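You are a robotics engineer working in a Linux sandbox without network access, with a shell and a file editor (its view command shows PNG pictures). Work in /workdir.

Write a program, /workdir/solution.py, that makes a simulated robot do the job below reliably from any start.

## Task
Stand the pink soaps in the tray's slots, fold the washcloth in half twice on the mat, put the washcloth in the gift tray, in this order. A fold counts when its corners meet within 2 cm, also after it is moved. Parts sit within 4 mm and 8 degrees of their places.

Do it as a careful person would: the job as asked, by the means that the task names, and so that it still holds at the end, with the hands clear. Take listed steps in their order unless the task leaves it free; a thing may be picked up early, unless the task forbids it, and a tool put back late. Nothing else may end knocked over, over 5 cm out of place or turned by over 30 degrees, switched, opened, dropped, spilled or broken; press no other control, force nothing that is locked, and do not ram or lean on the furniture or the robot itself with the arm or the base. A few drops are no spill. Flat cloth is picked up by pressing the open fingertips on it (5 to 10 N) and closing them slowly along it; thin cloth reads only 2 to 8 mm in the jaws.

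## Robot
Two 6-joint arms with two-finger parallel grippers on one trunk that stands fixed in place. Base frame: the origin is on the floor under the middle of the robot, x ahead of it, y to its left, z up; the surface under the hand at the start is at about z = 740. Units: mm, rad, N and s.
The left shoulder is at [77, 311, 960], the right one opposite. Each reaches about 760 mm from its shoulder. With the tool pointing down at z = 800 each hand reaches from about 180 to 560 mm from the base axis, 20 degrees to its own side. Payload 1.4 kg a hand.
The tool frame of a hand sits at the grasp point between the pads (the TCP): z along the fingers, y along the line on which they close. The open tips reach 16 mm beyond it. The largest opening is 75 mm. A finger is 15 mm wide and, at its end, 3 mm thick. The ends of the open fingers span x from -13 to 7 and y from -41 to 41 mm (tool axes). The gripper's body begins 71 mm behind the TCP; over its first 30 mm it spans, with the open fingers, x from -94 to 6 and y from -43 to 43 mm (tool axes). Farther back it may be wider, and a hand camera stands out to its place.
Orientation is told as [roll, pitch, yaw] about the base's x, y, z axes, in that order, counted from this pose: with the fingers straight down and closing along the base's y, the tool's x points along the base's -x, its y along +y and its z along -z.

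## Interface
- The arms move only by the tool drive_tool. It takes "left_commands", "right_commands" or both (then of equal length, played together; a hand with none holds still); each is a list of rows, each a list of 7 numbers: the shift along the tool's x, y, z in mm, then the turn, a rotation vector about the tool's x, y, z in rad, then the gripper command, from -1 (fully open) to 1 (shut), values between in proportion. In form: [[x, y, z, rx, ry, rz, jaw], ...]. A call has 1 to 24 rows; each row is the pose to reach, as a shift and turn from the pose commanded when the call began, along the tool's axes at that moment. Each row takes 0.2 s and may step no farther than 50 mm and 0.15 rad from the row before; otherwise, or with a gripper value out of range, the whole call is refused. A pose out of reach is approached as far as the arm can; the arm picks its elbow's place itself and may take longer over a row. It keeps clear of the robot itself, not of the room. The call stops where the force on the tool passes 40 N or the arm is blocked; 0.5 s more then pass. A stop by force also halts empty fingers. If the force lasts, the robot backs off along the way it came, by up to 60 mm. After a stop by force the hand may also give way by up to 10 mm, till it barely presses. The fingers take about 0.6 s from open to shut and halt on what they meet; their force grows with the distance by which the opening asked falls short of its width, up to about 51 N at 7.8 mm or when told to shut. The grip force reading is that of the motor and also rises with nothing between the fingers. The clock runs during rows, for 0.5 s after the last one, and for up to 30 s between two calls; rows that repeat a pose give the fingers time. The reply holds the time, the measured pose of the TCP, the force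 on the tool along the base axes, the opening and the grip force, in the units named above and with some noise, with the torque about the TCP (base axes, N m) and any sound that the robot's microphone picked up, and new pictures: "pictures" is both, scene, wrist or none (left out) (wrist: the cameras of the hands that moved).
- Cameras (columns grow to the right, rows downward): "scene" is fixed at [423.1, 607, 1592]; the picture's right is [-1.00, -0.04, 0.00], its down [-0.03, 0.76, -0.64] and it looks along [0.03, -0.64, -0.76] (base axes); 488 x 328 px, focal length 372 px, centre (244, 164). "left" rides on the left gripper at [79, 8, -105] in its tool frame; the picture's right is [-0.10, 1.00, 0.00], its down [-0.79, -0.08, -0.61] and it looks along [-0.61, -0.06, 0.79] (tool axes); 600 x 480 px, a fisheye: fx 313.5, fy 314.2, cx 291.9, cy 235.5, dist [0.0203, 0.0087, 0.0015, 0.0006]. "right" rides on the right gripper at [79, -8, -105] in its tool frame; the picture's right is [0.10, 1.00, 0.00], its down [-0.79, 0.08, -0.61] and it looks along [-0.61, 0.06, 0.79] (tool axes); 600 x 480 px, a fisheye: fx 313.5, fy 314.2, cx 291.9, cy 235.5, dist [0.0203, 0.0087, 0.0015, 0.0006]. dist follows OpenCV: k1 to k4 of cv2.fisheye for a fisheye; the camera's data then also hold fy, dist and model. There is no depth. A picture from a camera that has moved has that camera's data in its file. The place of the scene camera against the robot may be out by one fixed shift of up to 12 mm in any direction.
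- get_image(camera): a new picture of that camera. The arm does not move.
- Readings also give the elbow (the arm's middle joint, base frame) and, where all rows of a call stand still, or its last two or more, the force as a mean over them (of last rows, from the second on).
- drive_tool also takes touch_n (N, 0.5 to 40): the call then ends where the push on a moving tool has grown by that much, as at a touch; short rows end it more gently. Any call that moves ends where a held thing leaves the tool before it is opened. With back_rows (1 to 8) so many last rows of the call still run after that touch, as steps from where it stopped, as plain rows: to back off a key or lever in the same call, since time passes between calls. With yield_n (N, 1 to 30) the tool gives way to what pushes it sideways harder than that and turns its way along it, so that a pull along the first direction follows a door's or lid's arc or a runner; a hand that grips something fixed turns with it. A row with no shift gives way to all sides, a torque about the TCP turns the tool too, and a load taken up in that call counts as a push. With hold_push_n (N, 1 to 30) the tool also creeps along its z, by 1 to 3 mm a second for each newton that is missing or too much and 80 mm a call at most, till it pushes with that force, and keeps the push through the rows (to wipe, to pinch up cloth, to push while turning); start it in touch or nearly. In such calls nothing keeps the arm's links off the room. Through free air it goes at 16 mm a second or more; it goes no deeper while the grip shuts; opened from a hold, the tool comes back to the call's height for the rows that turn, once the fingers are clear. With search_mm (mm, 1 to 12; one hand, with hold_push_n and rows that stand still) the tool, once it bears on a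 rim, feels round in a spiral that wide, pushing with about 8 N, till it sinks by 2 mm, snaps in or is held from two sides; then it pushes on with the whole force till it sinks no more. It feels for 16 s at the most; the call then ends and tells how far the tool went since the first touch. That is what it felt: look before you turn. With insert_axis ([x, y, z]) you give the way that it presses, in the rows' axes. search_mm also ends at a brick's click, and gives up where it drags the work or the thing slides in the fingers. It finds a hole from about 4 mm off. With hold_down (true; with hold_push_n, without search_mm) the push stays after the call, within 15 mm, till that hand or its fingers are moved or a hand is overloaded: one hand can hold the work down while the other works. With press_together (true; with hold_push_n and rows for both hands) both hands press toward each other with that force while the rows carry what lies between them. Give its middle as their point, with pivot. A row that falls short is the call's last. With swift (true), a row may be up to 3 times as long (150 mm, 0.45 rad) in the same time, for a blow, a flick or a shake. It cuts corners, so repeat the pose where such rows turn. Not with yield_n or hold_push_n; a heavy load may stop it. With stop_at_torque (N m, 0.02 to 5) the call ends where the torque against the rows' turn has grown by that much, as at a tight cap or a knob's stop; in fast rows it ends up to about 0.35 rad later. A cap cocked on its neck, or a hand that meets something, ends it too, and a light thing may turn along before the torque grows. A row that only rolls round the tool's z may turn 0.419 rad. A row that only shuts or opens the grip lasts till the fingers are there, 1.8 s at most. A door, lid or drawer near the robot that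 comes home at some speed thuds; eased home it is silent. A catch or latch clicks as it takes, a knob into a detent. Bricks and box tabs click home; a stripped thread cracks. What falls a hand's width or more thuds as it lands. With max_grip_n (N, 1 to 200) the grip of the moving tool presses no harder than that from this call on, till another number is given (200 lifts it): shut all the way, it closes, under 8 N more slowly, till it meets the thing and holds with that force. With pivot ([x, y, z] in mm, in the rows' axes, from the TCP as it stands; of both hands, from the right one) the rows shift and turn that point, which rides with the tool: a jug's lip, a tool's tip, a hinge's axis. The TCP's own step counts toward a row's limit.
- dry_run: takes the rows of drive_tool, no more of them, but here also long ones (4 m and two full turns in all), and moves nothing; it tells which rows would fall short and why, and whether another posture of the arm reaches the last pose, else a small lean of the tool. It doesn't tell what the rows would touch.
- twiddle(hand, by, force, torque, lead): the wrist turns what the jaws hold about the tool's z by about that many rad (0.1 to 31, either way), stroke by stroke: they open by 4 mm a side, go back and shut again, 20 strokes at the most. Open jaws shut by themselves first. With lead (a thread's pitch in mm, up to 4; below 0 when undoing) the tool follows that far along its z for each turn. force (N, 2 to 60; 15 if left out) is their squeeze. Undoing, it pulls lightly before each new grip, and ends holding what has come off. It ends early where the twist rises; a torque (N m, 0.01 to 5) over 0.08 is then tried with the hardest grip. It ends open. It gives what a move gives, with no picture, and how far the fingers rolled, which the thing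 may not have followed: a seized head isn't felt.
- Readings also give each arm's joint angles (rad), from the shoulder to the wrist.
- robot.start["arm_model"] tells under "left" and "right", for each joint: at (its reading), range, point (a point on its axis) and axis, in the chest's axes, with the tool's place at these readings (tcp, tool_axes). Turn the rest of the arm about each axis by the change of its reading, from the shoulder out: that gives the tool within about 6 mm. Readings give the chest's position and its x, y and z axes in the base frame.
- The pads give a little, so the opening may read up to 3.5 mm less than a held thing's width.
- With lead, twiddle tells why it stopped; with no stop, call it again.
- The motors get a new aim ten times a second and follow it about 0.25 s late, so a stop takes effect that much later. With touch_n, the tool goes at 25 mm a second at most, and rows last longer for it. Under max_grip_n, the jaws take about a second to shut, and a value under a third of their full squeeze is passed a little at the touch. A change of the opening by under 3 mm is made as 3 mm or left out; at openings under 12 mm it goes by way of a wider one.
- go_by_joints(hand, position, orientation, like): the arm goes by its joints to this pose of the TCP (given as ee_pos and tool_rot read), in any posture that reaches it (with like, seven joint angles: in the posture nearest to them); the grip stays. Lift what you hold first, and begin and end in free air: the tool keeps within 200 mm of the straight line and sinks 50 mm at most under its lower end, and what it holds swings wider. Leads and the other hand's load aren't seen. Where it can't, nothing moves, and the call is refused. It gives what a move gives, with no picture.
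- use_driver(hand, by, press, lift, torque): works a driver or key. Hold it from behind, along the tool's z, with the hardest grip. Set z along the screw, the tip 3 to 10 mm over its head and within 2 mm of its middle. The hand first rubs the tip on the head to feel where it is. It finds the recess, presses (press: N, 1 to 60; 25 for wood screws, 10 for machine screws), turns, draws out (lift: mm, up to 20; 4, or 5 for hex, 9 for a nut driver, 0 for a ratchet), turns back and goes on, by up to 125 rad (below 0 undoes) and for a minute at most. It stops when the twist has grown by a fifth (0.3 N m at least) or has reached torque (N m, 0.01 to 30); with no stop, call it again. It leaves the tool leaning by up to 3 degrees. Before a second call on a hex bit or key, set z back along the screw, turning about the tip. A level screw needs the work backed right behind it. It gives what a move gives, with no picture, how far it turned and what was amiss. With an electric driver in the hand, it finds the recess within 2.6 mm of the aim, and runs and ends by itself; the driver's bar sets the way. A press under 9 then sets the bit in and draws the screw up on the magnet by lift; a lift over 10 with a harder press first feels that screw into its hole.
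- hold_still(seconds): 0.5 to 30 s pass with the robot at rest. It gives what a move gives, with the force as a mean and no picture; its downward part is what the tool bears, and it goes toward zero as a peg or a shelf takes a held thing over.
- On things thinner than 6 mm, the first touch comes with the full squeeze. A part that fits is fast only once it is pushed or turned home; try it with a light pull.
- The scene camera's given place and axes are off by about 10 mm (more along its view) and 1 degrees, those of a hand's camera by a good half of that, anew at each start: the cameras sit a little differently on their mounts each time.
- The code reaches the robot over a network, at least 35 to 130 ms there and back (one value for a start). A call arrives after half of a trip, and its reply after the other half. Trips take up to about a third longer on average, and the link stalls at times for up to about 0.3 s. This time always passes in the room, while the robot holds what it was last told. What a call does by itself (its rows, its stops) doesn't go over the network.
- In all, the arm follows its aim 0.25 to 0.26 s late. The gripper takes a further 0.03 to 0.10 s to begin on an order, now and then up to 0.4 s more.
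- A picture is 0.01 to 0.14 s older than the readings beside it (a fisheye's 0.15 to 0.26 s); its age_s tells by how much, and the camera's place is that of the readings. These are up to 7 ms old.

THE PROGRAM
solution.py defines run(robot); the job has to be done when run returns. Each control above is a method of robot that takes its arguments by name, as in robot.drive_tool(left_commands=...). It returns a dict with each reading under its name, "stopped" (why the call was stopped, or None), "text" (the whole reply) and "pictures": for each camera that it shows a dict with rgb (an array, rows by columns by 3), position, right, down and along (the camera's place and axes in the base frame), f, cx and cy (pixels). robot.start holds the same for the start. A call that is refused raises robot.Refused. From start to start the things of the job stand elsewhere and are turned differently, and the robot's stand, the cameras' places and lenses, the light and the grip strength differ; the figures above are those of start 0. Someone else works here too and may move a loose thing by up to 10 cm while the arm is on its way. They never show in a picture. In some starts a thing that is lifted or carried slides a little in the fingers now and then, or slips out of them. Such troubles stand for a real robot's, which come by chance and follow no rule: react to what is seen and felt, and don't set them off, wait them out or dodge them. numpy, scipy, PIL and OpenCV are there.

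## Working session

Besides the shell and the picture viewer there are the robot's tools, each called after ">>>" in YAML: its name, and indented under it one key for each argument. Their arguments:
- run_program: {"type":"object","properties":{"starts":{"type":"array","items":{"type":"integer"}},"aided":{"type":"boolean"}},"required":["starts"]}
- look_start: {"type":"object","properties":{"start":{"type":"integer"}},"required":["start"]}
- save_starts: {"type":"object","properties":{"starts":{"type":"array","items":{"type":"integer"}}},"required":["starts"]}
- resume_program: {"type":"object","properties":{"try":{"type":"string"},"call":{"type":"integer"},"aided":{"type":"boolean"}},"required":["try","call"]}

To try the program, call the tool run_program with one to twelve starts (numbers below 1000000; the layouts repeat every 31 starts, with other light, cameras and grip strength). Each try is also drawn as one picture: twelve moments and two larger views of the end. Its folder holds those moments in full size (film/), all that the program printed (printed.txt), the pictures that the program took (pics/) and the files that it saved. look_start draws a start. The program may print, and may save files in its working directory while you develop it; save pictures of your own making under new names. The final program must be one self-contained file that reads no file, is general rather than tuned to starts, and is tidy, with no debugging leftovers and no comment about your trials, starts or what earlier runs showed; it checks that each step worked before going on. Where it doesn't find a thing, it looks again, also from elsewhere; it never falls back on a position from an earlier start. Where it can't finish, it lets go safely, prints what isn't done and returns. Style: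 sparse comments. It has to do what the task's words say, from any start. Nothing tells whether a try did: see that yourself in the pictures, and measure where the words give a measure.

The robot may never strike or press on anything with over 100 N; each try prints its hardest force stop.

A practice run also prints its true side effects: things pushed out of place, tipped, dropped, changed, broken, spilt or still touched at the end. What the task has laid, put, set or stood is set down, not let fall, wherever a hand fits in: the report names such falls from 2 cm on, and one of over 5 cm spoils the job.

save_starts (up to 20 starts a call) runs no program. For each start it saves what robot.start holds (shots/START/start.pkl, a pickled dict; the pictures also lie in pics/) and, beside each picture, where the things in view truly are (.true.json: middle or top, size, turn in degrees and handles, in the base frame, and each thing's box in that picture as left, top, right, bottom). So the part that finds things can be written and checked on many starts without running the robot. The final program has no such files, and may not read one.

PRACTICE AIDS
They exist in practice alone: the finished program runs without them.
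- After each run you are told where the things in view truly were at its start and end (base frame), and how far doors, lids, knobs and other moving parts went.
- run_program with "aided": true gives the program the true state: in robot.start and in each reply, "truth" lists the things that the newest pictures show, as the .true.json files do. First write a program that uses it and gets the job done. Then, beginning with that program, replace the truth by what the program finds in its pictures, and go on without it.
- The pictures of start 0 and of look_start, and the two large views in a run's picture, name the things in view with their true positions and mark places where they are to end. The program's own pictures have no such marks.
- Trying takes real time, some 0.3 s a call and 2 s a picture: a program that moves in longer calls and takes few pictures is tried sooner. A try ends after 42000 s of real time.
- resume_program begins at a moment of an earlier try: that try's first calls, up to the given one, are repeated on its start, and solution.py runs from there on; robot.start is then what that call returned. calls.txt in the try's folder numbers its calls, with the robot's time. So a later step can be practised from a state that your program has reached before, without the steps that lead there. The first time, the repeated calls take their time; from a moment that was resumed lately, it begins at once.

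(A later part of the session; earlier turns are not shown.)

```bash
cd /workdir; cat src/c_robot.py
```

```text
# ---------------------------------------------------------------- the arms

JOINT_LAG = np.array([3.7, 12.0, 5.5, 4.0, 4.5, 5.5]) * 1e-3
JOINT_STIFFNESS = np.array([80, 80, 80, 15, 10, 10]) * 1e3
OPEN_TIPS = np.array([[5.7, -39.0, 13.5], [5.7, 39.0, 13.5]])
FINGERTIP = np.array([0.0, 0.0, FINGER_REACH])
# An arm's errors: shift and turn of its base, joint offsets, shift and turn of its camera, play of its first joint.
ERROR_SIGMAS = np.r_[12, 6, 4, [0.012] * 3, 0.01, 0.02, 0.02, 0.05, 0.015, 0.04, [6] * 3, [0.009] * 3, 0.003]
# A finger's section at its tip and at its root: z, its ends in x, its thickness.
FINGER_SECTIONS = np.array([[FINGER_REACH, -8, 7, 3], [-68, -70, 7, 16]])
HAND_BALLS = np.array([[x, y, -82, 16] for x in (-82, -44, -6) for y in (-38, 0, 38)]
                      + [[-44, 0, -118, 36], [-44, 0, -160, 36]]
                      + [[x, 0, -122, 10] for x in (15, 35, 55)] + [[88, 0, -118, 22]], float)
MOUNTING_PLATE = Box((np.array([45.0, 0.0, 860.0]), np.eye(3)), [136, 400, 40])
LINE_OF_SIGHT = unit([-0.33, 0.0, 0.94])
NO_LOAD = np.zeros((0, 3))


def pose_of(vector):
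    return vector[:3], rot(vector[3:6])


def finger_points(opening, bulk=1.0):
    """Points along the edges of the two fingers."""
    z, back, front, thick = np.linspace(*FINGER_SECTIONS, 8).T * [[1], [1], [1], [bulk]]
    return np.array([np.c_[np.concatenate([back, front] * 2), sign * (opening / 2 + np.r_[0 * z, 0 * z, thick, thick]), np.tile(z, 4)]
                     for sign in (-1, 1)])


class Arm:
    """One arm. Joint angles are as the motors read them, poses are where the hand truly is.

    The joints are soft, so the command (aim) leads the wanted angles (goal) by what friction holds
    back (way), by a learnt correction (trim) and by what it takes to press on something (push).
    """

    def __init__(self, name, start):
        self.name, self.side = name, SIDE[name]
        self.errors = np.zeros(len(ERROR_SIGMAS))
        self.way = np.zeros(6)
        self.white = self.hidden = self.tips = None
        self.load = NO_LOAD
        self.mounts = []
        self.read(start)
        self.restart()
        self.jaw = self.width

    def read(self, reply):
        q = np.delete(reply[self.name + "_joint angles"], 2)
        roll, pitch, yaw = reply[self.name + "_tool_rot"]
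        (p, R), points, axes = chain(self.side, q)
        miss = np.r_[reply[self.name + "_ee_pos"] - p, rotvec(rot_z(yaw) @ rot_y(pitch) @ rot_x(roll) @ TOOL_DOWN @ R.T)]
        weight = np.repeat([1 / 0.1, 1 / 0.0015], 3)
        J = np.vstack([np.cross(axes, p - points).T, axes.T]) * weight[:, None]
        self.q = q + np.linalg.solve(J.T @ J + np.eye(6) / 0.0008 ** 2, J.T @ (miss * weight))
        self.width = reply[self.name + "_width"]
        self.force = np.array(reply.get(self.name + "_mean force", reply[self.name + "_force"]), float)

    def restart(self):
        """After a stop the robot's command is where the hand has got to."""
        self.goal, self.aim = self.q, chain(self.side, self.q)[0]
        self.trim, self.push, self.checks = np.zeros(6), np.zeros(3), 0

    def check_aim(self):
        """In free air the readings tell where the command must be."""
        told = chain(self.side, self.q + JOINT_LAG * self.way)[0]
        self.checks = self.checks + 1 if norm(told[0] - self.aim[0]) < 20 else 0
        self.aim = blend(self.aim, told, max(1 / (self.checks + 1), 0.15))

    def base_error(self):
        shift, turn = pose_of(self.errors)
        return arm_base(self.side) + shift - turn @ arm_base(self.side), turn

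    def offsets(self, way):
        return self.errors[6:12] + np.r_[self.errors[18] * way, np.zeros(5)]

    def pose_at(self, q, way=0.0):
        return compose(self.base_error(), chain(self.side, q + self.offsets(way))[0])

    @property
    def pose(self):
        return self.pose_at(self.q, self.way[0])

    @property
    def target(self):
        return self.pose_at(self.goal, self.way[0])

    @property
    def tip(self):
        return to_world(self.pose, FINGERTIP)

    def joints(self, pose, way=0.0):
        return solve_joints(self.side, compose(inverse(self.base_error()), pose)) - self.offsets(way)

    def margin(self, pose):
        """How far the joints are from their ends; nothing where the hand would come near its own shoulder."""
        gaps = norm(carried(pose, HAND_BALLS[:, :3]) - arm_base(self.side) - 20 * UP) - HAND_BALLS[:, 3]
        return np.where(gaps.min(-1) > 65, joint_margin(self.joints(pose)), 0)

    def body(self, q, opening=None, load=None):
        """Balls that cover the arm, the hand, its camera and its load: centres and radii."""
        tool, joints, axes = chain(self.side, q + self.offsets(0))
        ends = np.moveaxis(joints, -2, 0)
        links = [a + t * (b - a) for a, b, n in zip(ends[1:], ends[2:], (3, 6, 2)) for t in np.linspace(0, 1, n + 1)[1:]]
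        links.append(ends[4] + 52 * self.side * axes[..., 4, :])
        fingers = finger_points(self.width if opening is None else opening).reshape(-1, 3)
        hand = np.vstack([HAND_BALLS[:, :3], fingers, self.load if load is None else load])
        centres = np.concatenate([np.stack(links, -2), carried(tool, hand)], -2)
        radii = np.r_[[45] * 3, [38] * 9, HAND_BALLS[:, 3], np.zeros(len(hand) - len(HAND_BALLS))]
        return to_world(self.base_error(), centres), radii

    def mount(self):
        shifts, turns = zip(*self.mounts)
        return np.mean(shifts, axis=0), rot(np.mean([rotvec(R @ turns[0].T) for R in turns], axis=0)) @ turns[0]

    def eye(self):
        """The camera's pose in the tool's frame."""
        return compose(self.mount(), pose_of(self.errors[12:18]))

    def camera_pose(self, given, q, way):
        on_tool = compose(inverse(chain(self.side, q)[0]), given)
        return compose(self.pose_at(q, way), compose(on_tool, pose_of(self.errors[12:18])))

    def error_twists(self, camera, q, way, about):
        """How a point that rides with the camera moves with each of the arm's errors."""
        _, points, axes = chain(self.side, q + self.offsets(way))
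        joints = [twist(a, p, about) for a, p in zip(axes, points)]
        base = frame_twists((arm_base(self.side), np.eye(3)), about)
        return np.array(base + joints + frame_twists(camera, about) + [way * joints[0]]).T

    def lead_to(self, q, jaw, push):
        """The command that leads on to these joint angles: a pose and an opening."""
        self.way = np.clip(self.way + (q - self.goal) / 0.0015, -1, 1)
        self.goal, self.jaw, self.push = q, jaw, push
        tool, points, axes = chain(self.side, q)
        torque = np.cross(axes, to_world(tool, FINGERTIP) - points) @ push
        self.aim = chain(self.side, q + JOINT_LAG * self.way + self.trim + torque / JOINT_STIFFNESS)[0]
        return self.aim, jaw


def in_sight(rays, R):
    """Whether the camera of a hand that is turned by R shows what lies along these rays, past the open fingers."""
    across, aside, _ = np.moveaxis(unit(rays) @ R, -1, 0)
    return (across < 0.03) & (np.abs(aside) < 0.62) & (across > np.where(np.abs(aside) > 0.42, -0.6, -0.47))


def drive_row(origin, pose, opening):
    p, R = compose(inverse(origin), pose)
    return [*p, *rotvec(R), float(np.clip(1 - 2 * opening / FULL_OPENING, -1, 1))]


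def rows_needed(a, b):
    return int(max(norm(b[0] - a[0]) / 48, norm(rotvec(b[1] @ a[1].T)) / 0.125)) + 1


def pace(paths, step):
    """Resample joint paths of equal length into rows of at most step mm that ease in and out."""
    effort = 1e-6
    for arm, path in paths.items():
        p, R = chain(arm.side, path)[0]
        turn = np.maximum(np.linalg.norm(np.diff(R, axis=0), axis=(1, 2)) / np.sqrt(2), np.abs(np.diff(path, axis=0)).max(1))
        effort = np.maximum(effort, np.maximum(norm(np.diff(p, axis=0)) / step, turn / min(0.11, 0.006 * step)))
    done = np.r_[0, np.cumsum(effort)]
    speeds = np.ones(int(np.ceil(done[-1] + (1.0 if done[-1] > 0.5 else 0))))
    speeds[[0, -1]] = 0.5
    marks = np.cumsum(speeds) / speeds.sum() * done[-1]
    return {arm: np.array([np.interp(marks, done, joint) for joint in path.T]).T for arm, path in paths.items()}


class Rig:
    """The robot's two arms and three cameras, and what they have to keep clear of."""

    def __init__(self, robot):
        self.robot = robot
        self.left, self.right = self.arms = [Arm(name, robot.start) for name in SIDE]
        self.mat, self.looks = None, 0
        self.scene_pose = given_pose(self.picture("scene"))
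        self.scene_white = None
        self.rests = {self.left: self.rest_joints(self.left, (0.45, 1.35)), self.right: self.rest_joints(self.right, (-0.1,))}
        for arm in self.arms:
            arm.mounts.append(compose(inverse(chain(arm.side, arm.q)[0]), given_pose(self.picture(arm.name))))

    def other(self, arm):
        return self.left if arm is self.right else self.right

    def room(self, body, things=(), floor=MAT_Z):
        """How far a body keeps from the walls, the robot's plate, a level floor and some things."""
        centres, radii = body
        gaps = [centres[..., 2] - floor] + [thing.gap(centres) for thing in (MOUNTING_PLATE, *things)]
        if self.mat is not None:
            local = to_local(self.mat, centres)
            gaps += [local[..., 1] - BENCH_RIGHT, BENCH_BACK - local[..., 0]]
        return (np.min(gaps, axis=0) - radii).min(-1)

    def gap(self, joints):
        """The room between the two arms at these joint angles; an arm that isn't named stays where it is."""
        (a, first), (b, second) = (arm.body(joints.get(arm, arm.q)) for arm in self.arms)
        some = (first > 0) | (np.arange(len(first)) % 8 == 3), (second > 0) | (np.arange(len(second)) % 8 == 3)
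        apart = norm(a[..., some[0], None, :] - b[..., None, some[1], :])
        return (apart - np.maximum(first[some[0], None], 8) - np.maximum(second[some[1]], 8)).min((-1, -2))

    def call(self, control, **arguments):
        reply = getattr(self.robot, control)(**arguments)
        _T['n'] += 1; _T['t'] = reply.get('time_s', _T['t']); _T['truth'] = reply.get('truth') or _T.get('truth')  #dev
        if reply['stopped'] or 'reach' in reply['text'] or 'sound' in reply['text'] or 'heard' in reply['text']: note('  !', [l for l in reply['text'].split('\n') if not l.startswith(('left_', 'right_', 'chest', 'time', 'left joints', 'right joints'))])  #dev
        if "left_ee_pos" in reply:
            for arm in self.arms:
                arm.read(reply)
        return reply

    def play(self, paths, jaws=None, pushes=None, **options):
        """Play rows of joint angles. Openings and pushes are given for each row, or reached evenly. False if cut short."""
        count = len(next(iter(paths.values())))
        stops = {}
        for arm, path in paths.items():
            jaw, push = (jaws or {}).get(arm, arm.jaw), np.asarray((pushes or {}).get(arm, arm.push), float)
            stops[arm] = [(arm.aim, arm.jaw), *map(arm.lead_to, path, jaw if np.ndim(jaw) else np.linspace(arm.jaw, jaw, count + 1)[1:],
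                                                   push if push.ndim > 1 else np.linspace(arm.push, push, count + 1)[1:])]
        splits = np.max([[rows_needed(a[0], b[0]) for a, b in zip(own, own[1:])] for own in stops.values()], axis=0)
        stops = {arm: own[:1] + [(blend(a[0], b[0], (k + 1) / n), b[1]) for a, b, n in zip(own, own[1:], splits) for k in range(n)]
                 for arm, own in stops.items()}
        for part in np.array_split(np.arange(splits.sum()), np.ceil(splits.sum() / 24)):
            commands = {arm.name + "_commands": [drive_row(own[part[0]][0], *own[i + 1]) for i in part] for arm, own in stops.items()}
            reply = self.call("drive_tool", **commands, **options)
            if reply["stopped"] or "out of reach" in reply["text"]:
                for arm in paths:
                    arm.restart()
                return False
        return True

    def stay(self, arms, rows, jaws=None, pushes=None, **options):
        return self.play({arm: [arm.goal] * rows for arm in arms}, jaws, pushes, **options)

    def path_through(self, arm, poses):
        """Joint angles along straight lines from the hand's target through some poses."""
        stops = [arm.target] + list(poses)
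        dense = [blend(a, b, t) for a, b in zip(stops, stops[1:]) for t in np.linspace(0, 1, 9)[1:]]
        path, way = [arm.goal], arm.way[0]
        for pose in dense:
            way = np.clip(way + (arm.joints(pose, way)[0] - path[-1][0]) / 0.006, -1, 1)
            path.append(arm.joints(pose, way))
        if joint_margin(np.array(path)).min() < -0.12 or norm(arm.pose_at(path[-1])[0] - stops[-1][0]) > 20:
            raise Surprise("a place is out of the %s arm's reach" % arm.name)

    def follow(self, routes, step=25.0, jaws=None, pushes=None, **options):
        """Move the hands in straight lines through lists of poses of equal length."""
        return self.play(pace({arm: self.path_through(arm, poses) for arm, poses in routes.items()}, step), jaws, pushes, **options)

    def settle(self, goals, tolerance=1.5, tries=3):
        """Come down onto poses, again and again from the same side, till the readings agree with them sideways."""
        for attempt in range(tries):
            paths = {}
            for arm, pose in goals.items():
                if attempt == 0 or self.miss(arm, pose) > tolerance:
                    q = arm.joints(pose, 1.0)
                    lift = arm.joints(shifted(pose, 14 * UP), 1.0) - q
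                    back = np.where(lift > 0, 1, -1) * np.maximum(np.abs(lift), 0.014) * [0, 1, 1, 1, 1, 1] - [0.008, 0, 0, 0, 0, 0]
                    if attempt:
                        arm.trim = np.clip(arm.trim + (q - arm.q) * (1.0 if attempt == 1 else 0.6), -0.04, 0.04)
                    start = pace({arm: np.array([arm.goal, q + back])}, 25.0)[arm]
                    paths[arm] = list(start) + [q + back * t for t in (1.0, 0.6, 0.25, 0.0)]
            if not paths:
                break
            count = max(map(len, paths.values()))
            self.play({arm: path[:1] * (count - len(path)) + path for arm, path in paths.items()})
            note('   settle', *[(np.r_[arm.pose[0] - pose[0], np.degrees(rotvec(arm.pose[1] @ pose[1].T))]) for arm, pose in goals.items()])  #dev

    def miss(self, arm, pose):
        return max(norm((arm.pose[0] - pose[0])[:2]), 60 * norm(rotvec(arm.pose[1] @ pose[1].T)))

    def swing(self, goals, jaws=None, floor=800.0):
        """Travel by the joints, bending the way till it clears the walls, the other arm and all that is lower than floor."""
        t = np.linspace(0, 1, 25)[:, None]
        paths = {arm: arm.goal + t * (q - arm.goal) for arm, q in goals.items()}
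        bends = np.random.default_rng(0).normal(size=(400, 6)) * np.linspace(0, 0.55, 400)[:, None]
        for arm, straight in paths.items():
            best = -np.inf
            for bend in bends:
                path = straight + np.sin(np.pi * t) * bend
                if joint_margin(path).min() >= min(0.0, joint_margin(straight).min()):
                    rooms = np.array([self.room(arm.body(path), floor=floor), self.gap({**paths, arm: path})])
                    wanted = np.minimum(np.minimum(rooms[:, :1] + 120 * t.T, rooms[:, -1:] + 120 * (1 - t.T)), 35)
                    if (rooms - wanted).min() > best:
                        best, chosen = (rooms - wanted).min(), path
                    if best > -3:
                        break
            if best < -3: note('  swing shortfall', arm.name, best)  #dev
            if best < -25:
                raise Trouble("the %s arm has no free way" % arm.name)
            paths[arm] = chosen
            arm.trim = np.zeros(6)
        if not self.play(pace(paths, 36.0), jaws, {arm: np.zeros(3) for arm in goals}):
            return False
        for arm in goals:
            arm.check_aim()
        return True

    def rest_joints(self, arm, yaws):
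        """Joint angles for waiting at one of some bearings: the first at which the scene camera sees past the arm."""
        rests = [solve_joints(arm.side, (arm_base(arm.side) + rot_z(yaw) @ [215, 0, 50], hand_turn(yaw, 0.15))) for yaw in yaws]
        aside = [(norm(to_local(self.scene_pose, centres)[:, :2]) - radii).min() for centres, radii in map(arm.body, rests)]
        return rests[np.minimum(aside, 40).argmax()]

    def waiting(self, arm):
        """A box round an arm at its rest, with the room that the robot keeps between its arms."""
        centres, radii = arm.body(self.rests[arm], FULL_OPENING, NO_LOAD)
        axes = rot_z(-arm.side * self.rests[arm][0])
        low, high = (centres @ axes - radii[:, None]).min(0), (centres @ axes + radii[:, None]).max(0)
        return Box((axes @ (low + high) / 2, axes), (high - low) / 2 + 28)

    def park(self, *arms):
        goals = {arm: self.rests[arm] for arm in arms if np.abs(arm.q - self.rests[arm]).max() > 0.1}
        if goals:
            self.swing(goals)

    def nearer_arm(self, place):
        """The arm to look at a place with; the other one makes way."""
        arm = min(self.arms, key=lambda arm: norm(place[:2] - arm_base(arm.side)[:2]) - 60 * (arm is self.right))
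        self.park(self.other(arm))
        return arm

    def draw_back(self):
        """Open and lift the hands that are down on the bench."""
        for arm in self.arms:
            if arm.tip[2] < MAT_Z + 45:
                self.stay([arm], 3, {arm: max(arm.width, 30)}, {arm: np.zeros(3)})
                self.play(pace({arm: np.array([arm.q, arm.joints(shifted(arm.pose, 70 * UP))])}, 18))

    def picture(self, camera):
        return self.call("get_image", camera=camera)["pictures"][camera]

    def view(self, arm):
        picture = self.picture(arm.name)
        pose = arm.camera_pose(given_pose(picture), arm.q, arm.way[0])
        view = View(picture, pose, arm.white, self.hidden_by_fingers(arm, picture))
        view.source = (picture, pose, arm.white, self.hidden_by_fingers(arm, picture))  #dev
        return view

    def look(self, arm, target, distance, count, radius=0.0):
        """Views from above of all within a radius of a point, at about that distance and from places well apart."""
        random = np.random.default_rng(self.looks)
        self.looks += 1
        yaw, lean, roll, reach, x, y = random.uniform([-np.pi, -0.4, -0.4, 0.8, -0.6, -0.6], [np.pi, 1.2, 0.4, 1.25, 0.6, 0.6], (6000, 6)).T
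        R = hand_turn(yaw, lean) @ rot_x(roll)
        eye = target + radius * np.c_[x, y, 0 * x] - R @ LINE_OF_SIGHT * distance * reach[:, None]
        poses = eye - R @ arm.eye()[0], R
        q, fine = arm.joints(poses), arm.margin(poses) > 0.1
        fine[fine] = (self.room(arm.body(q[fine], FULL_OPENING), floor=800) > 30) & (self.gap({arm: q[fine]}) > 40)
        ring = np.arange(12) * np.pi / 6
        rays = target + radius * np.c_[np.cos(ring), np.sin(ring), 0 * ring] - eye[fine, None]
        shown = in_sight(rays, R[fine])
        worth = shown * -unit(rays)[..., 2] * np.minimum(distance / norm(rays), 1) ** 0.5
        q, eye, seen, views = q[fine], eye[fine], np.zeros(len(ring)), []
        for _ in range(count if fine.any() else 0):
            apart = np.min([norm(eye - view.pose[0]) / distance for view in views] + [np.full(len(q), 0.6)], axis=0)
            need = 0.35 ** seen
            best = np.argmax(3 * worth @ need / need.sum() + (1 if radius else 2) * apart - 0.12 * norm(q - arm.q))
            self.swing({arm: q[best]}, {} if len(arm.load) else {arm: FULL_OPENING})
            seen += shown[best]
            views.append(self.view(arm))
        return views

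    def look_from(self, arm, target, side, points, floor=785.0):
        """A close view of a target and some points about it, as nearly from a given side as the arm allows."""
        random = np.random.default_rng(self.looks)
        self.looks += 1
        yaw, lean, roll, distance, x, y = random.uniform([-np.pi, -0.9, -0.7, 150, -0.16, -0.35], [np.pi, 1.2, 0.7, 280, 0.25, 0.35], (80000, 6)).T
        R = hand_turn(yaw, lean) @ rot_x(roll)
        back = -turned(R, unit(LINE_OF_SIGHT + np.c_[x, y, 0 * x]))
        eye = target + back * distance[:, None]
        costs = np.where(in_sight(points - eye[:, None], R).all(-1), norm(back - side) + distance / 700, np.inf)
        some = np.argsort(costs)[:4000]
        poses = eye[some] - R[some] @ arm.eye()[0], R[some]
        q, fine = arm.joints(poses), (arm.margin(poses) > 0.08) & np.isfinite(costs[some])
        fine[fine] = (self.room(arm.body(q[fine], FULL_OPENING), floor=floor) > 25) & (self.gap({arm: q[fine]}) > 40)
        if not fine.any():
            raise Surprise("the %s hand can't get a close view" % arm.name)
        self.swing({arm: q[fine][np.argmin(costs[some][fine] + 0.04 * norm(q[fine] - arm.q))]}, {arm: FULL_OPENING}, floor)
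        return self.view(arm)

    def hidden_by_fingers(self, arm, picture):
        if arm.hidden is None:
            return None
        hidden = arm.hidden.astype(np.uint8)
        lens = View(picture, arm.eye(), arm.white)
        if arm.width < FULL_OPENING - 3:
            hidden[:int(lens.project([0, 0, -68])[1]) - 25] = 0
            cv2.fillConvexPoly(hidden, cv2.convexHull(cv2.findNonZero(hidden)), 1)
        for points in filter(len, [*finger_points(max(arm.width, 0), 1.8), arm.load]):
            cv2.fillConvexPoly(hidden, cv2.convexHull(np.int32(lens.project(points))), 1)
        return cv2.dilate(hidden, disc(3)) > 0

    def scene_view(self):
        picture = self.picture("scene")
        view = View(picture, self.scene_pose, self.scene_white, self.hidden_by_arms(View(picture, self.scene_pose, 0)))
        view.source = (picture, self.scene_pose, self.scene_white, view.open < 0.5)  #dev
        return view

    def hidden_by_arms(self, view):
        hidden = np.zeros(view.grey.shape, np.uint8)
        for arm in self.arms:
            for centre, radius in zip(*arm.body(arm.q)):
                depth = to_local(view.pose, centre)[2]
                if depth > 100:
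                    cv2.circle(hidden, tuple(map(int, view.project(centre))), int((radius + 14) * view.focal[0] / depth), 1, -1)
        return hidden > 0


# ---------------------------------------------------------------- calibration

class Survey:
    """Finds the arms' and cameras' errors, and the mat, from how the mat looks at various poses of the hands."""

    def __init__(self, rig):
        self.rig = rig
        self.sights, self.misfits = [], []
        self.mat = self.first_mat = None

    def run(self):
        rig = self.rig
        rig.stay(rig.arms, 2, {arm: FULL_OPENING for arm in rig.arms})
        rig.park(*rig.arms)
        rig.mat = self.mat = self.first_mat = self.locate_mat()
        for arm in rig.arms:
            self.tour(arm)
            rig.park(arm)
        self.align_scene()
        rig.mat = self.mat

    def locate_mat(self):
        rig = self.rig
        fit = find_mat(rig.scene_view())
        for arm, yaw in itertools.product(rig.arms, (0.6, 0.0)):
            if fit is None:
                turn = -arm.side * yaw
                rig.swing({arm: solve_joints(arm.side, (arm_base(arm.side) + rot_z(turn) @ [300, 0, 70], hand_turn(turn, 0.15)))})
                fit = find_mat(rig.view(arm))
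                rig.park(arm)
        if fit is None:
            raise Trouble("the mat was not found")
        return at_height(fit.pose[0], MAT_Z), rot_z(heading(fit.pose[1][:, 0]))

    def outlooks(self, arm, count):
        """Joint angles, as unlike as possible, at which the camera has the mat in sight; in the order of a short tour."""
        random = np.random.default_rng(count)
        options = []
        for _ in range(2500):
            yaw, lean, roll, height = random.uniform([-2, -0.35, -0.45, 885], [2, 0.75, 0.45, 1010])
            R = hand_turn(yaw - 0.6 * arm.side, lean) @ rot_x(roll)
            aim = R @ LINE_OF_SIGHT
            eye = self.mat[0] + [*random.uniform(-50, 50, 2), 0] - aim * (height + (R @ arm.eye()[0])[2] - MAT_Z) / -aim[2]
            pose = eye - R @ arm.eye()[0], R
            q = arm.joints(pose)
            if joint_margin(q) > 0.12 and aim[2] < -0.6 and eye[2] > 900 and pose[0][0] > 240 and abs(q[5]) < 1.5 and q[0] > -0.3 and q[2] > 0.8:
                if self.rig.room(arm.body(q), floor=800) > 45 and self.rig.gap({arm: q}) > 50:
                    options.append(q)
        if len(options) < count:
            raise Trouble("the %s hand can't get a view of the mat" % arm.name)
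        options = np.array(options)
        chosen = [options[norm(options - np.median(options, axis=0)).argmin()]]
        while len(chosen) < count:
            chosen.append(options[norm((options[:, None] - chosen) * [1.5, 1, 1, 1, 1.5, 0.6]).min(1).argmax()])
        order, left = [chosen[0]], chosen[1:]
        while left:
            order.append(left.pop(int(np.argmin([np.abs(q - order[-1]).max() for q in left]))))
        return order

    def tour(self, arm):
        """Look at the mat from more and more places, till enough of the sights agree."""
        rig, shots = self.rig, []
        for count in (9, 6, 5):
            for q in self.outlooks(arm, count):
                rig.swing({arm: q}, floor=830)
                picture = rig.picture(arm.name)
                shots.append((picture, arm.q, arm.way[0]))
                arm.mounts.append(compose(inverse(chain(arm.side, arm.q)[0]), given_pose(picture)))
            keep('tour_' + arm.name, shots[-count:])  #dev
            self.digest(arm, shots)
            if sum(sight[0] is arm and misfit < 10 for sight, misfit in zip(self.sights, self.misfits)) >= 7:
                return
        raise Trouble("the %s hand's camera doesn't show the mat well enough" % arm.name)

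    def digest(self, arm, shots):
        views = [View(picture, given_pose(picture)) for picture, _, _ in shots]
        arm.white = np.median([view.white for view in views], axis=0)
        arm.tips, gripper = fingertips([view.grey / view.level for view in views])
        arm.hidden = cv2.dilate(gripper.astype(np.uint8), disc(2)) > 0
        arm.lens = views[0]
        for reaches in (None, (12, 8, 5, 3, 3)):
            self.sights = [sight for sight in self.sights if sight[0] is not arm]
            for picture, q, way in shots:
                view = View(picture, arm.camera_pose(given_pose(picture), q, way), arm.white, arm.hidden)
                fit = find_mat(view) if reaches is None else Fit([view], mat_model, self.mat, [8, 8, 8, 0.03, 0.03, 0.03], reaches)
                if fit is not None and fit.support >= 70 and norm(fit.pose[0] - self.mat[0]) < 90:
                    self.sights.append((arm, given_pose(picture), q, way, compose(inverse(view.pose), fit.pose), fit.information))
            self.solve()
        note(arm.name, 'errors', arm.errors[:3], np.degrees(arm.errors[3:12]), arm.errors[12:15], np.degrees(arm.errors[15:]), 'misfits', np.array(self.misfits), 'mat', self.mat[0], np.degrees(heading(self.mat[1][:, 0])))  #dev

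    def solve(self):
        arms, size = self.rig.arms, len(ERROR_SIGMAS)
        prior = np.r_[ERROR_SIGMAS, ERROR_SIGMAS, 30, 30, 0.05] ** -2
        for iteration in range(10):
            drift = np.r_[arms[0].errors, arms[1].errors, (self.mat[0] - self.first_mat[0])[:2], rotvec(self.mat[1] @ self.first_mat[1].T)[2]]
            H, b = np.diag(prior), prior * drift
            self.misfits = []
            for arm, given, q, way, relative, information in self.sights:
                camera = arm.camera_pose(given, q, way)
                centre, R = compose(camera, relative)
                miss = np.r_[centre - self.mat[0], rotvec(R @ self.mat[1].T)]
                miss[5] = wrap(miss[5], np.pi / 2)
                shake = np.array(frame_twists(camera, centre)).T * np.repeat([0.35, 0.0008], 3)
                W = np.linalg.inv(shake @ shake.T + 0.4 ** 2 * np.linalg.inv(information + np.diag(np.repeat([1e-4, 1.0], 3))))
                self.misfits.append(np.sqrt(miss @ W @ miss))
                W = W / (1 + miss @ W @ miss / (16 + 1e4 * 0.2 ** iteration))
                J = np.zeros((6, len(prior)))
                J[:, arms.index(arm) * size + np.arange(size)] = arm.error_twists(camera, q, way, centre)
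                J[[0, 1, 5], [-3, -2, -1]] = -1
                H, b = H + J.T @ W @ J, b + J.T @ W @ miss
            for index, arm in enumerate(arms):
                if arm.tips is not None:
                    miss = self.tip_miss(arm, np.zeros(6))
                    J = np.zeros((4, len(prior)))
                    J[:, index * size + np.arange(12, 18)] = np.array([self.tip_miss(arm, 1e-4 * e) - miss for e in np.eye(6)]).T / 1e-4
                    weight = 0.3 / (1 + miss @ miss / (25 + 1e4 * 0.2 ** iteration))
                    H, b = H + weight * J.T @ J, b + weight * J.T @ miss
            step = -np.linalg.solve(H, b)
            for index, arm in enumerate(arms):
                arm.errors = arm.errors + step[index * size:(index + 1) * size]
            self.mat = self.mat[0] + [*step[-3:-1], 0], rot_z(step[-1]) @ self.mat[1]

    def tip_miss(self, arm, change):
        arm.lens.pose = compose(arm.mount(), pose_of(arm.errors[12:18] + change))
        return (arm.lens.project(OPEN_TIPS) - arm.tips).ravel()

    def align_scene(self):
        view = self.rig.scene_view()
        fit = find_mat(view)
        self.rig.scene_white = view.white
        if fit is not None and norm(fit.pose[0] - self.mat[0]) < 90:
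            self.rig.scene_pose = compose(self.mat, compose(inverse(fit.pose), view.pose))
```

```bash
cd /workdir; cat src/e_cloth_sight.py src/f_cloth_plan.py
```

```text
# ---------------------------------------------------------------- seeing the cloth
# A frame of the cloth is [x, y, heading, hand]; hand is 1, or -1 where its y axis is mirrored.
# A stop of the fingers is [x, y, z, the heading along which they close].

CLOTH_HALF = 137.75
FLAT, HALF, QUARTER = CLOTH_HALF * np.array([[1, 1], [0.5, 1], [0.5, 0.5]])
LAYER = 6.0
HEM = 1.0


def direction(angle):
    return np.stack([np.cos(angle), np.sin(angle)], -1)


def placed(frames, stops, z=MAT_Z):
    """Stops that are given in the cloth's frame, in the base frame; for one frame or many."""
    x, y, turn, hand = np.moveaxis(np.asarray(frames, float), -1, 0)[..., None]
    a, b, height, closing = np.asarray(stops, float).T
    c, s = np.cos(turn), np.sin(turn)
    return np.stack(np.broadcast_arrays(x + c * a - s * hand * b, y + s * a + c * hand * b, z + height, turn + hand * closing), -1)


def spots(frame, xy, z):
    """Points that are given in the cloth's frame, in the base frame."""
    xy = np.asarray(xy, float)
    return placed(frame, np.pad(xy.reshape(-1, 2), ((0, 0), (0, 2))), z)[:, :3].reshape(*xy.shape[:-1], 3)


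def moved(frames, along=0.0, across=0.0, turn=0.0, hand=1):
    """Frames shifted along their own axes, turned and mirrored."""
    stop = placed(frames, [[along, across, 0, turn]])[..., 0, :]
    return np.stack([stop[..., 0], stop[..., 1], stop[..., 3], np.asarray(frames)[..., 3] * hand], -1)


def in_frame(frame, points):
    out = direction(frame[2])
    return (points - frame[:2]) @ np.array([out, frame[3] * out[::-1] * [-1, 1]]).T


def rim(half, step=8.0, inset=10.0):
    """Stops round a rectangle, heading out of it; and for each the side that it is on."""
    stops = []
    for side in range(4):
        out, reach, span = direction(side * np.pi / 2), half[side % 2], half[1 - side % 2] - inset
        stops += [[*(reach * out + t * out[::-1] * [-1, 1]), 0, side * np.pi / 2] for t in np.linspace(-span, span, int(2 * span / step) + 1)]
    return np.array(stops), np.round(np.array(stops)[:, 3] / (np.pi / 2)).astype(int)


def edges_across(view, points):
    """For strips of points that run out of the cloth: the index at which its top layer ends, and at which all of it does."""
    seen = ndimage.minimum_filter1d(view.look_up(view.open, points).min(-1) > 0.9, 13)
    cloth = view.look_up(view.yellow(), points).mean(-1) > 0.5
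    slope = ndimage.gaussian_filter1d(view.look_up(np.log(view.grey + 2), points).mean(-1), 2.0, order=1)
    sharp = np.abs(slope - ndimage.median_filter(slope, (1, 41))) * seen
    peaks = (sharp > max(0.007, 7 * np.median(sharp))) & (sharp == ndimage.maximum_filter1d(sharp, 9))
    found = np.full((len(points), 2), np.nan)
    for ends, rims, inside, visible in zip(found, peaks, cloth, seen):
        outer = np.argmax(~inside & visible) - 4
        if outer > 20 and visible[outer - 20:outer].all():
            ends[:] = min([*np.nonzero(rims)[0], outer]), outer
    return found


def line_start(along, across):
    """Where the straight line begins that most of these points lie on."""
    known = np.isfinite(across)
    if known.mean() < 0.5:
        raise Surprise("a corner of the washcloth can't be made out")
    slopes = np.linspace(-0.25, 0.25, 51)[:, None]
    starts = across[known] - slopes * along[known]
    middles = np.median(starts, axis=1, keepdims=True)
    return middles[np.argmin(np.minimum(np.abs(starts - middles), 1.5).mean(1) + 2 * np.abs(slopes[:, 0])), 0]


def corner_layers(view, frame, corner, z):
    """From a view straight down on a corner of the cloth: where in the frame its top layer ends, and where all layers do."""
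    out, across = np.sign(corner), np.arange(-48, 30, 0.25)
    top, outer = np.array(corner, float), np.array(corner, float)
    for first in (30, 9):
        along = first + np.arange(0, 40, 4.0)
        for k in (0, 1):
            inward = along[:, None, None] + np.arange(-4, 4.1, 0.5)
            strips = np.broadcast_arrays(corner[k] + out[k] * across[:, None], top[1 - k] - out[1 - k] * inward)[::1 - 2 * k]
            ends = across[0] + 0.25 * edges_across(view, spots(frame, np.stack(strips, -1), z))
            top[k], outer[k] = (corner[k] + out[k] * (line_start(along, end) - HEM) for end in ends.T)
    return top, outer


def edge_end(view, frame, corner, z, k):
    """Follow the outline along the edge that faces the frame's axis k toward a corner: where does it first turn off?"""
    out, steps = np.sign(corner), np.arange(-45, 35, 0.25)
    strips = np.broadcast_arrays(steps, steps[:, None])[::1 - 2 * k]
    points = spots(frame, corner + out * np.stack(strips, -1), z)
    labels = ndimage.label(cv2.morphologyEx(np.uint8(view.look_up(view.yellow(), points) > 0.5), cv2.MORPH_OPEN, disc(3)))[0]
    cloth = (labels == labels[0, 0]) & (labels > 0)
    if not cloth.any() or cloth[-1].any() or cloth[:, -1].any():
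        raise Surprise("a corner of the washcloth can't be made out")
    reach = np.where(cloth, steps, -99).max(1)
    score = ndimage.uniform_filter1d(reach, 5) + 0.7 * steps
    last = score[:np.argmax(np.maximum.accumulate(score) - score > 0.8) + 1].argmax()
    return corner + out * (np.array([reach[max(last - 8, 0)], steps[last] + 1])[::1 - 2 * k] - HEM)


class Outline:
    """The cloth as seen from above in some views, at the height of its edges."""

    def __init__(self, views, near, z):
        self.grid, self.z = Grid(near, np.array([320, 320]), 1.25), z
        points = self.grid.points(z)
        seen = np.array([view.look_up(view.open, points) for view in views]) > 0.99
        share = np.where(seen, [view.look_up(view.yellow(), points) for view in views], 1).min(0) * seen.any(0)
        labels, count = ndimage.label(cv2.morphologyEx((share > 0.5).astype(np.uint8), cv2.MORPH_OPEN, disc(2)))
        if count == 0:
            raise Surprise("the washcloth was not found")
        self.mask = ndimage.binary_fill_holes(labels == np.bincount(labels.ravel())[1:].argmax() + 1)
        self.depth = ndimage.distance_transform_edt(self.mask) * self.grid.step
        self.area = self.mask.sum() * self.grid.step ** 2
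        self.centre = self.grid.xy[self.mask].mean(0)
        contour = max(cv2.findContours(self.mask.astype(np.uint8), cv2.RETR_EXTERNAL, cv2.CHAIN_APPROX_NONE)[0], key=len)[:, 0, ::-1]
        self.whole = ndimage.minimum_filter(seen.any(0), 7, mode="constant")[tuple(contour.T)].mean() > 0.99
        contour = ndimage.gaussian_filter1d(self.grid.place(contour), 1.5, axis=0, mode="wrap")
        length = np.r_[0, np.cumsum(norm(np.diff(contour, axis=0)))]
        self.contour = np.array([np.interp(np.arange(0, length[-1]), length, axis) for axis in contour.T]).T

    def beyond(self, stops, reach=30.0):
        """How far beyond each stop, along its heading, the cloth ends."""
        steps = np.arange(0.25 - reach, reach, 0.5)[:, None]
        return 0.5 * self.grid.read(self.mask, stops[:, None, :2] + steps * direction(stops[:, 3])[:, None]).sum(1) - reach

    def fit(self, frame, stops):
        """The frame in which the stops lie on the outline, and how far that is from each."""
        slopes = np.c_[direction(stops[:, 3]), stops[:, 0] * np.sin(stops[:, 3]) - stops[:, 1] * np.cos(stops[:, 3])]
        for scale in (20, 10, 5, 3, 2, 2):
            miss = self.beyond(placed(frame, stops))
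            weights = 1 / np.sqrt(1 + (miss / scale) ** 2)
            frame = moved(frame, *np.linalg.lstsq(slopes * weights[:, None], miss * weights, rcond=1e-4)[0])
        return frame, self.beyond(placed(frame, stops))

    def extremes(self):
        """The four points of the outline that span the most."""
        hull = cv2.convexHull(self.contour[::3].astype(np.float32))[:, 0]
        spans = hull - hull[:, None]
        areas = spans[:, :, None, 0] * spans[:, None, :, 1] - spans[:, :, None, 1] * spans[:, None, :, 0]
        i, j = np.unravel_index(np.ptp(areas, axis=2).argmax(), areas.shape[:2])
        return hull[[i, j, areas[i, j].argmax(), areas[i, j].argmin()]]

    def flat_frame(self, guess):
        """The frame of a cloth that lies about as guessed; None unless it is smooth all round."""
        frame, miss = self.fit(np.r_[self.centre, guess[2:]], rim(FLAT, 4, 14)[0])
        miss = ndimage.median_filter(miss, 7, mode="wrap")
        note('  flat?', frame, np.percentile(miss, [0, 4, 50, 96, 100]))  #dev
        return frame if miss.min() > -7 and miss.max() < 9 else None

    def folded_frame(self, guess, half, creases):
        """The frame of a folded cloth that lies about as guessed, laid along its creases; and how far each side is off."""
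        stops, side = rim(half, 5, 22)
        frame = np.r_[self.centre, guess[2:]]
        for _ in range(2):
            frame = self.fit(frame, stops[np.isin(side, creases)])[0]
            miss = self.beyond(placed(frame, stops))
            off = np.array([np.median(miss[side == k]) for k in range(4)])
        note('  folded?', frame, off, [np.percentile(miss[side == k], [5, 95]).round().tolist() for k in range(4)])  #dev
        return frame, off

    def corners(self):
        """What may be corners of the cloth: place, heading into the cloth and doubt, the likeliest first."""
        def chord(first, last):
            return np.roll(self.contour, -last, axis=0) - np.roll(self.contour, -first, axis=0)

        def between(a, b):
            return np.abs(wrap(heading(a) - heading(b)))

        ahead, behind = unit(chord(6, 26)), unit(chord(-6, -26))
        inward = unit(ahead + behind)
        obtuse, blunt = between(ahead, behind) - np.pi / 2, np.abs(between(chord(0, 9), chord(0, -9)) - between(ahead, behind))
        askew = np.minimum(np.abs(between(chord(6, 100), chord(-6, -100)) - np.pi / 2), 0.5)
        doubt = 0.3 * obtuse + 2.5 * np.maximum(obtuse, 0) + blunt + 2.5 * askew
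        doubt += 1.5 * np.minimum(norm(self.contour[:, None] - self.extremes()).min(1) / 30, 1)
        doubt[self.grid.read(self.depth, self.contour + 25 * inward) < 8] = np.inf
        best = np.nonzero((doubt == ndimage.minimum_filter1d(doubt, 61, mode="wrap")) & (doubt < 4.5))[0]
        return [(at_height(self.contour[i], MAT_Z), heading(inward[i]), doubt[i]) for i in best[np.argsort(doubt[best])]]

    def agrees_with(self, view):
        """Whether a later view shows the cloth in the same place."""
        points = self.grid.points(self.z)
        there = (self.depth > 8) & view.sees(points)
        return there.sum() < 300 or view.look_up(np.maximum(view.yellow(), 1 - view.lit), points)[there].mean() > 0.93


# ---------------------------------------------------------------- planning the hands' ways with the cloth

LEANS = np.radians([-20, -10, 0, 10, 20, 30, 40, 46, 52])
# Cloth is set down this far short of its place, so that being dragged there draws it smooth.
RUN_UP = 60.0
DRAG_HALF = np.array([170.0, 90.0])
FIRST_FOLD_OFFSET = 5.5
# The second fold lands a little short, as its top layer can be drawn out but hardly pushed back.
SECOND_FOLD_LANDING = 98.0
# The inner layer creeps out in the second fold; set back by this much at the end that is carried, it does so at both ends alike.
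END_LEDGE = 12.5
# A narrow ledge along the open side shows where the bottom layer ends.
SIDE_LEDGE = 2.0


class Grip:
    """A way of taking cloth. The fingers are set down `opening` apart within a `tolerance`, press with `force` and shut on `layers`.

    With a tilt, the outer finger stands lower, on the mat, and sweeps the cloth's end up to the inner one.
    The hand may take so many `turns` about the vertical, and `stiffness` is the cost of twisting what it holds.
    The stops head from the inner finger to the outer one.
    """

    def __init__(self, opening, force, tilt, layers, tolerance, release=45, bracing=0.0, turns=2, stiffness=8.0):
        self.opening, self.force, self.tilt, self.layers, self.tolerance = opening, force, tilt, layers, tolerance
        self.release, self.bracing = release, bracing
        self.turn, self.lean = np.array(list(itertools.product(np.arange(turns) * 2 * np.pi / turns, LEANS))).T
        twist, askew = np.abs(wrap(self.turn - self.turn[:, None])), np.abs(wrap(self.turn, np.pi))[:, None]
        self.change = stiffness * (3 * twist ** 2 + (self.lean - self.lean[:, None]) ** 2) + 2 * askew ** 2
        self.change[(twist > 1.7) | (askew > 0.6)] = np.inf

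    def postures(self, stops):
        """For each way of holding the hand, the stops as rows of x, y, z, yaw, lean and roll."""
        x, y, z, closing = np.moveaxis(stops, -1, 0)[..., None, :]
        turn, lean = self.turn[:, None], self.lean[:, None]
        return np.stack(np.broadcast_arrays(x, y, z, closing + turn - np.pi / 2, lean, -self.tilt * np.cos(turn)), -1)

    def opened(self, row, width):
        """The row from which the fingers, at that width, shut onto the given one."""
        if not self.tilt:
            return row
        return row + np.r_[direction(self.outward(row)) * (max(width, 8) / 2 - 4), np.sin(self.tilt) * max(width, 8) / 2, 0, 0, 0]

    @staticmethod
    def outward(row):
        return row[3] - np.sign(row[5]) * np.pi / 2

    def slide(self, arm, row):
        """How far the fingers are, sideways, from where they would shut onto a row."""
        return at_height(arm.tip - to_world(fingers_at(self.opened(row, arm.width)), FINGERTIP), 0)

    def snag(self, mat, stops):
        """From 0 to 1, how likely the outer finger is to run into the mat's edge."""
        def inset(reach):
            points = stops[..., :3] + reach * np.concatenate([direction(stops[..., 3]), 0 * stops[..., :1]], -1)
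            return MAT_HALF - np.abs(to_local(mat, points)[..., :2]).max(-1)

        return np.clip(np.minimum(18 - inset(self.opening - 4), 22 + inset(4)) / 15, 0, 1) ** 2


CORNER_GRIP = Grip(50, 7, 0.1, 1, 6, bracing=0.3, turns=12, stiffness=0.12)
EDGE_GRIP = Grip(45, 7, 0.0, 1, 1.0)
END_GRIP = Grip(62, 6, 0.14, 2, 8, release=40, bracing=0.58)
STACK_GRIP = Grip(58, 7, 0.22, 4, 8, release=58, bracing=0.68)
STROKE = Grip(30, 3, 0.0, 2, 20)
TOP_GRIP = Grip(54, 10, 0.0, 3, 8, turns=12, stiffness=0.12)
WALL_GRIP = Grip(30, 0, 0.0, 0, 2, stiffness=1000.0)


def fingers_at(rows):
    """The tool's poses with the lowest edge of the shut fingertips at these rows."""
    R = rot_z(rows[..., 3]) @ rot_x(rows[..., 5]) @ rot_y(-rows[..., 4]) @ TOOL_DOWN
    return rows[..., :3] - turned(R, FINGERTIP) + 7.5 * np.abs(R[..., 2:, 0]) * UP, R


def raised(row, by):
    return row + np.r_[by * UP, 0, 0, 0]


def in_between(rows, count=4):
    marks = np.linspace(0, len(rows) - 1, count * (len(rows) - 1) + 1)
    return np.array([np.interp(marks, np.arange(len(rows)), column) for column in rows.T]).T


class Task:
    """What one hand is to do: take the cloth and lift it through some stops, then lead it through others."""

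    def __init__(self, arm, grip, take, lead):
        self.arm, self.grip, self.start = arm, grip, take[..., 0, :]
        self.take, self.lead = grip.postures(take), grip.postures(lead)
        self.take_costs, self.lead_costs = self.strain(self.take), self.strain(self.lead)

    def strain(self, rows):
        margin = self.arm.margin(fingers_at(rows)).min(-1)
        return np.where(margin > 0.06, 0.5 * self.grip.lean ** 2 + 4 * np.maximum(0.35 - margin, 0), np.inf)

    def cost(self):
        return ((self.take_costs[..., :, None] + self.grip.change).min(-2) + self.lead_costs).min(-1)

    def routes(self, rig, things, count):
        """The easiest routes that are in reach and clear of things: cost, rows and joint angles."""
        arm, grip, found = self.arm, self.grip, []
        costs = self.take_costs[:, None] + grip.change + self.lead_costs
        for _ in range(12 * count):
            take, lead = np.unravel_index(costs.argmin(), costs.shape)
            if len(found) == count or costs[take, lead] > 6:
                break
            rows = np.vstack([self.take[take], self.lead[lead]])
            bearing = np.unwrap(heading(rows[:, :2] - arm_base(arm.side)[:2]))
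            rows[:, 3] = bearing + wrap(rows[:, 3] - bearing)
            start = grip.opened(rows[0], grip.opening)
            q = arm.joints(fingers_at(np.vstack([raised(start, 70), start, in_between(rows), raised(rows[-1], 70)])))
            fine = joint_margin(q) > 0.03
            if fine.all():
                centres, radii = arm.body(q, grip.opening)
                fine = rig.room((centres + np.where(radii > 0, 0, 18)[:, None] * UP, radii), things) > 4
                fine &= rig.room((centres, radii), things, floor=0) > 4
            if fine.all():
                found.append((costs[take, lead], rows, q))
                costs[np.ix_(grip.turn == grip.turn[take], grip.turn == grip.turn[lead])] += 0.3
            if not fine[:2].all():
                costs[take] = np.inf
            if not fine[-4:].all():
                costs[:, lead] = np.inf
            costs[take, lead] = np.inf
        return found


def joint_cost(tasks):
    """The cost of two hands' tasks, with what it costs where one hand is in the other arm's way."""
    cost = sum(task.cost() for task in tasks)
    for mine, other in (tasks, tasks[::-1]):
        base = arm_base(other.arm.side)[:2]
        for rows in ("take", "lead"):
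            hand, reach = (getattr(task, rows)[..., 0, :, :2] - base for task in (mine, other))
            along = np.clip((hand * reach).sum(-1) / (reach * reach).sum(-1), 0, 1)
            cost = cost + np.maximum(190 - norm(hand - along[..., None] * reach).min(-1), 0) / 40
    return cost


def plan_tasks(rig, tasks, things):
    """The easiest routes for one hand or for two at once: their cost and each arm's rows; None if there are none."""
    choices = [task.routes(rig, things, 1 if len(tasks) == 1 else 8) for task in tasks]
    for choice in sorted(itertools.product(*choices), key=lambda routes: sum(route[0] for route in routes)):
        joints = {task.arm: route[2] for task, route in zip(tasks, choice)}
        if rig.gap({**rig.rests, **joints}).min() > 30:
            return sum(route[0] for route in choice), {task.arm: route[1] for task, route in zip(tasks, choice)}
    return None


def cheapest(count, options, costs):
    order = np.argsort(costs)[:count]
    return options[order], costs[order]


def best_plan(rig, options, costs, tasks_for, things, tries=25):
    """Of the cheapest options, the first that the hands can carry out: its cost, itself and their rows; None if none."""
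    for index in np.argsort(costs)[:tries]:
        plan = plan_tasks(rig, tasks_for(options[index]), things) if np.isfinite(costs[index]) else None
        if plan:
            note('  plan', getattr(options[index], 'name', options[index]), 'cost', costs[index], plan[0], [(a.name, np.degrees(r[[0, -1], 3:5]).round().tolist()) for a, r in plan[1].items()])  #dev
            return costs[index], options[index], plan[1]
    return None


def corner_stops(corner, lift):
    place, inward, _ = corner
    return placed([*place[:2], inward, 1], [[30, 0, 0, np.pi], [30, 0, lift, np.pi]], place[2])


def spreading(arm, corner, flat, hand):
    """A corner's way while the cloth is hung up by two and laid out along the frame's x axis.

    The cloth turns over unless the frame is of the given hand.
    """
    way = [(-RUN_UP - 140, 116, 275), (-RUN_UP - 115, 116, 225), (-RUN_UP - 35, 116, 150), (20, 118, 75), (115, 122, 28), (115, 122, 12)]
    lead = placed(flat, [(x, arm.side * y, z, arm.side * np.pi / 4) for x, y, z in way])
    lead[..., 3] += np.pi * (np.asarray(flat)[..., 3:] != hand)
    return Task(arm, CORNER_GRIP, corner_stops(corner, 110), lead)


def dragging(arm, grip, corner, frame, lift):
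    """The way of a part of the cloth by which one hand draws the rest along the frame's x axis."""
    way = [(DRAG_HALF[0] - 20 - lift, lift), (DRAG_HALF[0] - 10 - 0.5 * lift, 0.5 * lift), (DRAG_HALF[0], 14)]
    return Task(arm, grip, corner_stops(corner, min(lift, 110)), placed(frame, [(x, 0, z, 0) for x, z in way]))


def first_fold(arm, flat, half):
    """Lifted by the ends of its middle line, the cloth hangs doubled; it is laid along the frame's x axis."""
    x, y = -FIRST_FOLD_OFFSET, arm.side * (CLOTH_HALF - 18)
    take = placed(flat, [(x, y, 0, 0), (x, y, 150, 0)])
    way = [(-125, 150), (-110, 122), (-55, 85), (5, 46), (54, 12)]
    return Task(arm, EDGE_GRIP, take, placed(half, [(along, y, z, 0) for along, z in way]))


def second_fold(arm, half, farther=0.0):
    """The end on the frame's y axis is carried over in an arc onto the other."""
    arc = [(4 + 86 * np.cos(t), 86 * np.sin(t)) for t in np.radians([25, 55, 90, 125, 150])]
    stops = placed(half, [(-8, y, z, np.pi / 2) for y, z in [(CLOTH_HALF - 44, 0)] + arc + [(-SECOND_FOLD_LANDING - farther, 26)]])
    return Task(arm, END_GRIP, stops[..., :2, :], stops[..., 2:, :])


def trailing(first, last, behind=70.0):
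    """Stops from one to another along which what trails the fingers follows them smoothly, and the cost of its bends."""
    first, last = (stop[..., None, :] for stop in np.broadcast_arrays(first, last))
    (a, u), (b, v) = ((stop[..., :2] - behind * direction(stop[..., 3]), direction(stop[..., 3])) for stop in (first, last))
    t, span = np.linspace(0, 1, 8)[:, None], norm(b - a)[..., None]
    points = a + (3 - 2 * t) * t ** 2 * (b - a) + span * t * (1 - t) * ((1 - t) * u - t * v)
    tangents = unit(6 * t * (1 - t) * (b - a) + span * ((1 - t) * (1 - 3 * t) * u - t * (2 - 3 * t) * v))
    stops = np.concatenate([points + behind * tangents, first[..., 2:3] + t * (last - first)[..., 2:3], heading(tangents)[..., None]], -1)
    return stops, 3.5 * (wrap(np.diff(heading(tangents))) ** 2).sum(-1)


def stowing_stops(quarter, bed, tray):
    take = placed(quarter, [(0, y, height, np.pi / 2) for y, height in ((29, 0), (29, 22), (31, 64))])
    way = (-45, 61), (0, 44), (34, 26), (43, 16), (43, 9)
    return take, placed(bed, [(0, y, height, np.pi / 2) for y, height in way], tray[0][2] + TRAY_FLOOR)


def stowing_cost(arm, quarter, bed, tray):
    take, lead = stowing_stops(quarter, bed, tray)
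    over_soaps = direction(lead[..., 0, 3]) @ tray[1][:2, 0] < -0.5
    return Task(arm, STACK_GRIP, take, lead).cost() + trailing(take[..., -1, :], lead[..., 0, :])[1] + over_soaps


def into_tray(arm, quarter, bed, tray):
    """The stack is drawn by its closed end over the rim or the soaps into the tray. Its layers would part if it hung."""
    take, lead = stowing_stops(quarter, bed, tray)
    way = trailing(take[-1], lead[0])[0][1:-1]
    x, y, _ = to_local(tray, way[:, :3]).T
    way[:, 2] += np.interp(box_distance(x - SLOT_X, y, [SLOT_HALF[0], BED_HALF[1]]), [55, 90], [28, 0])
    return Task(arm, STACK_GRIP, take, np.vstack([way, lead]))
```

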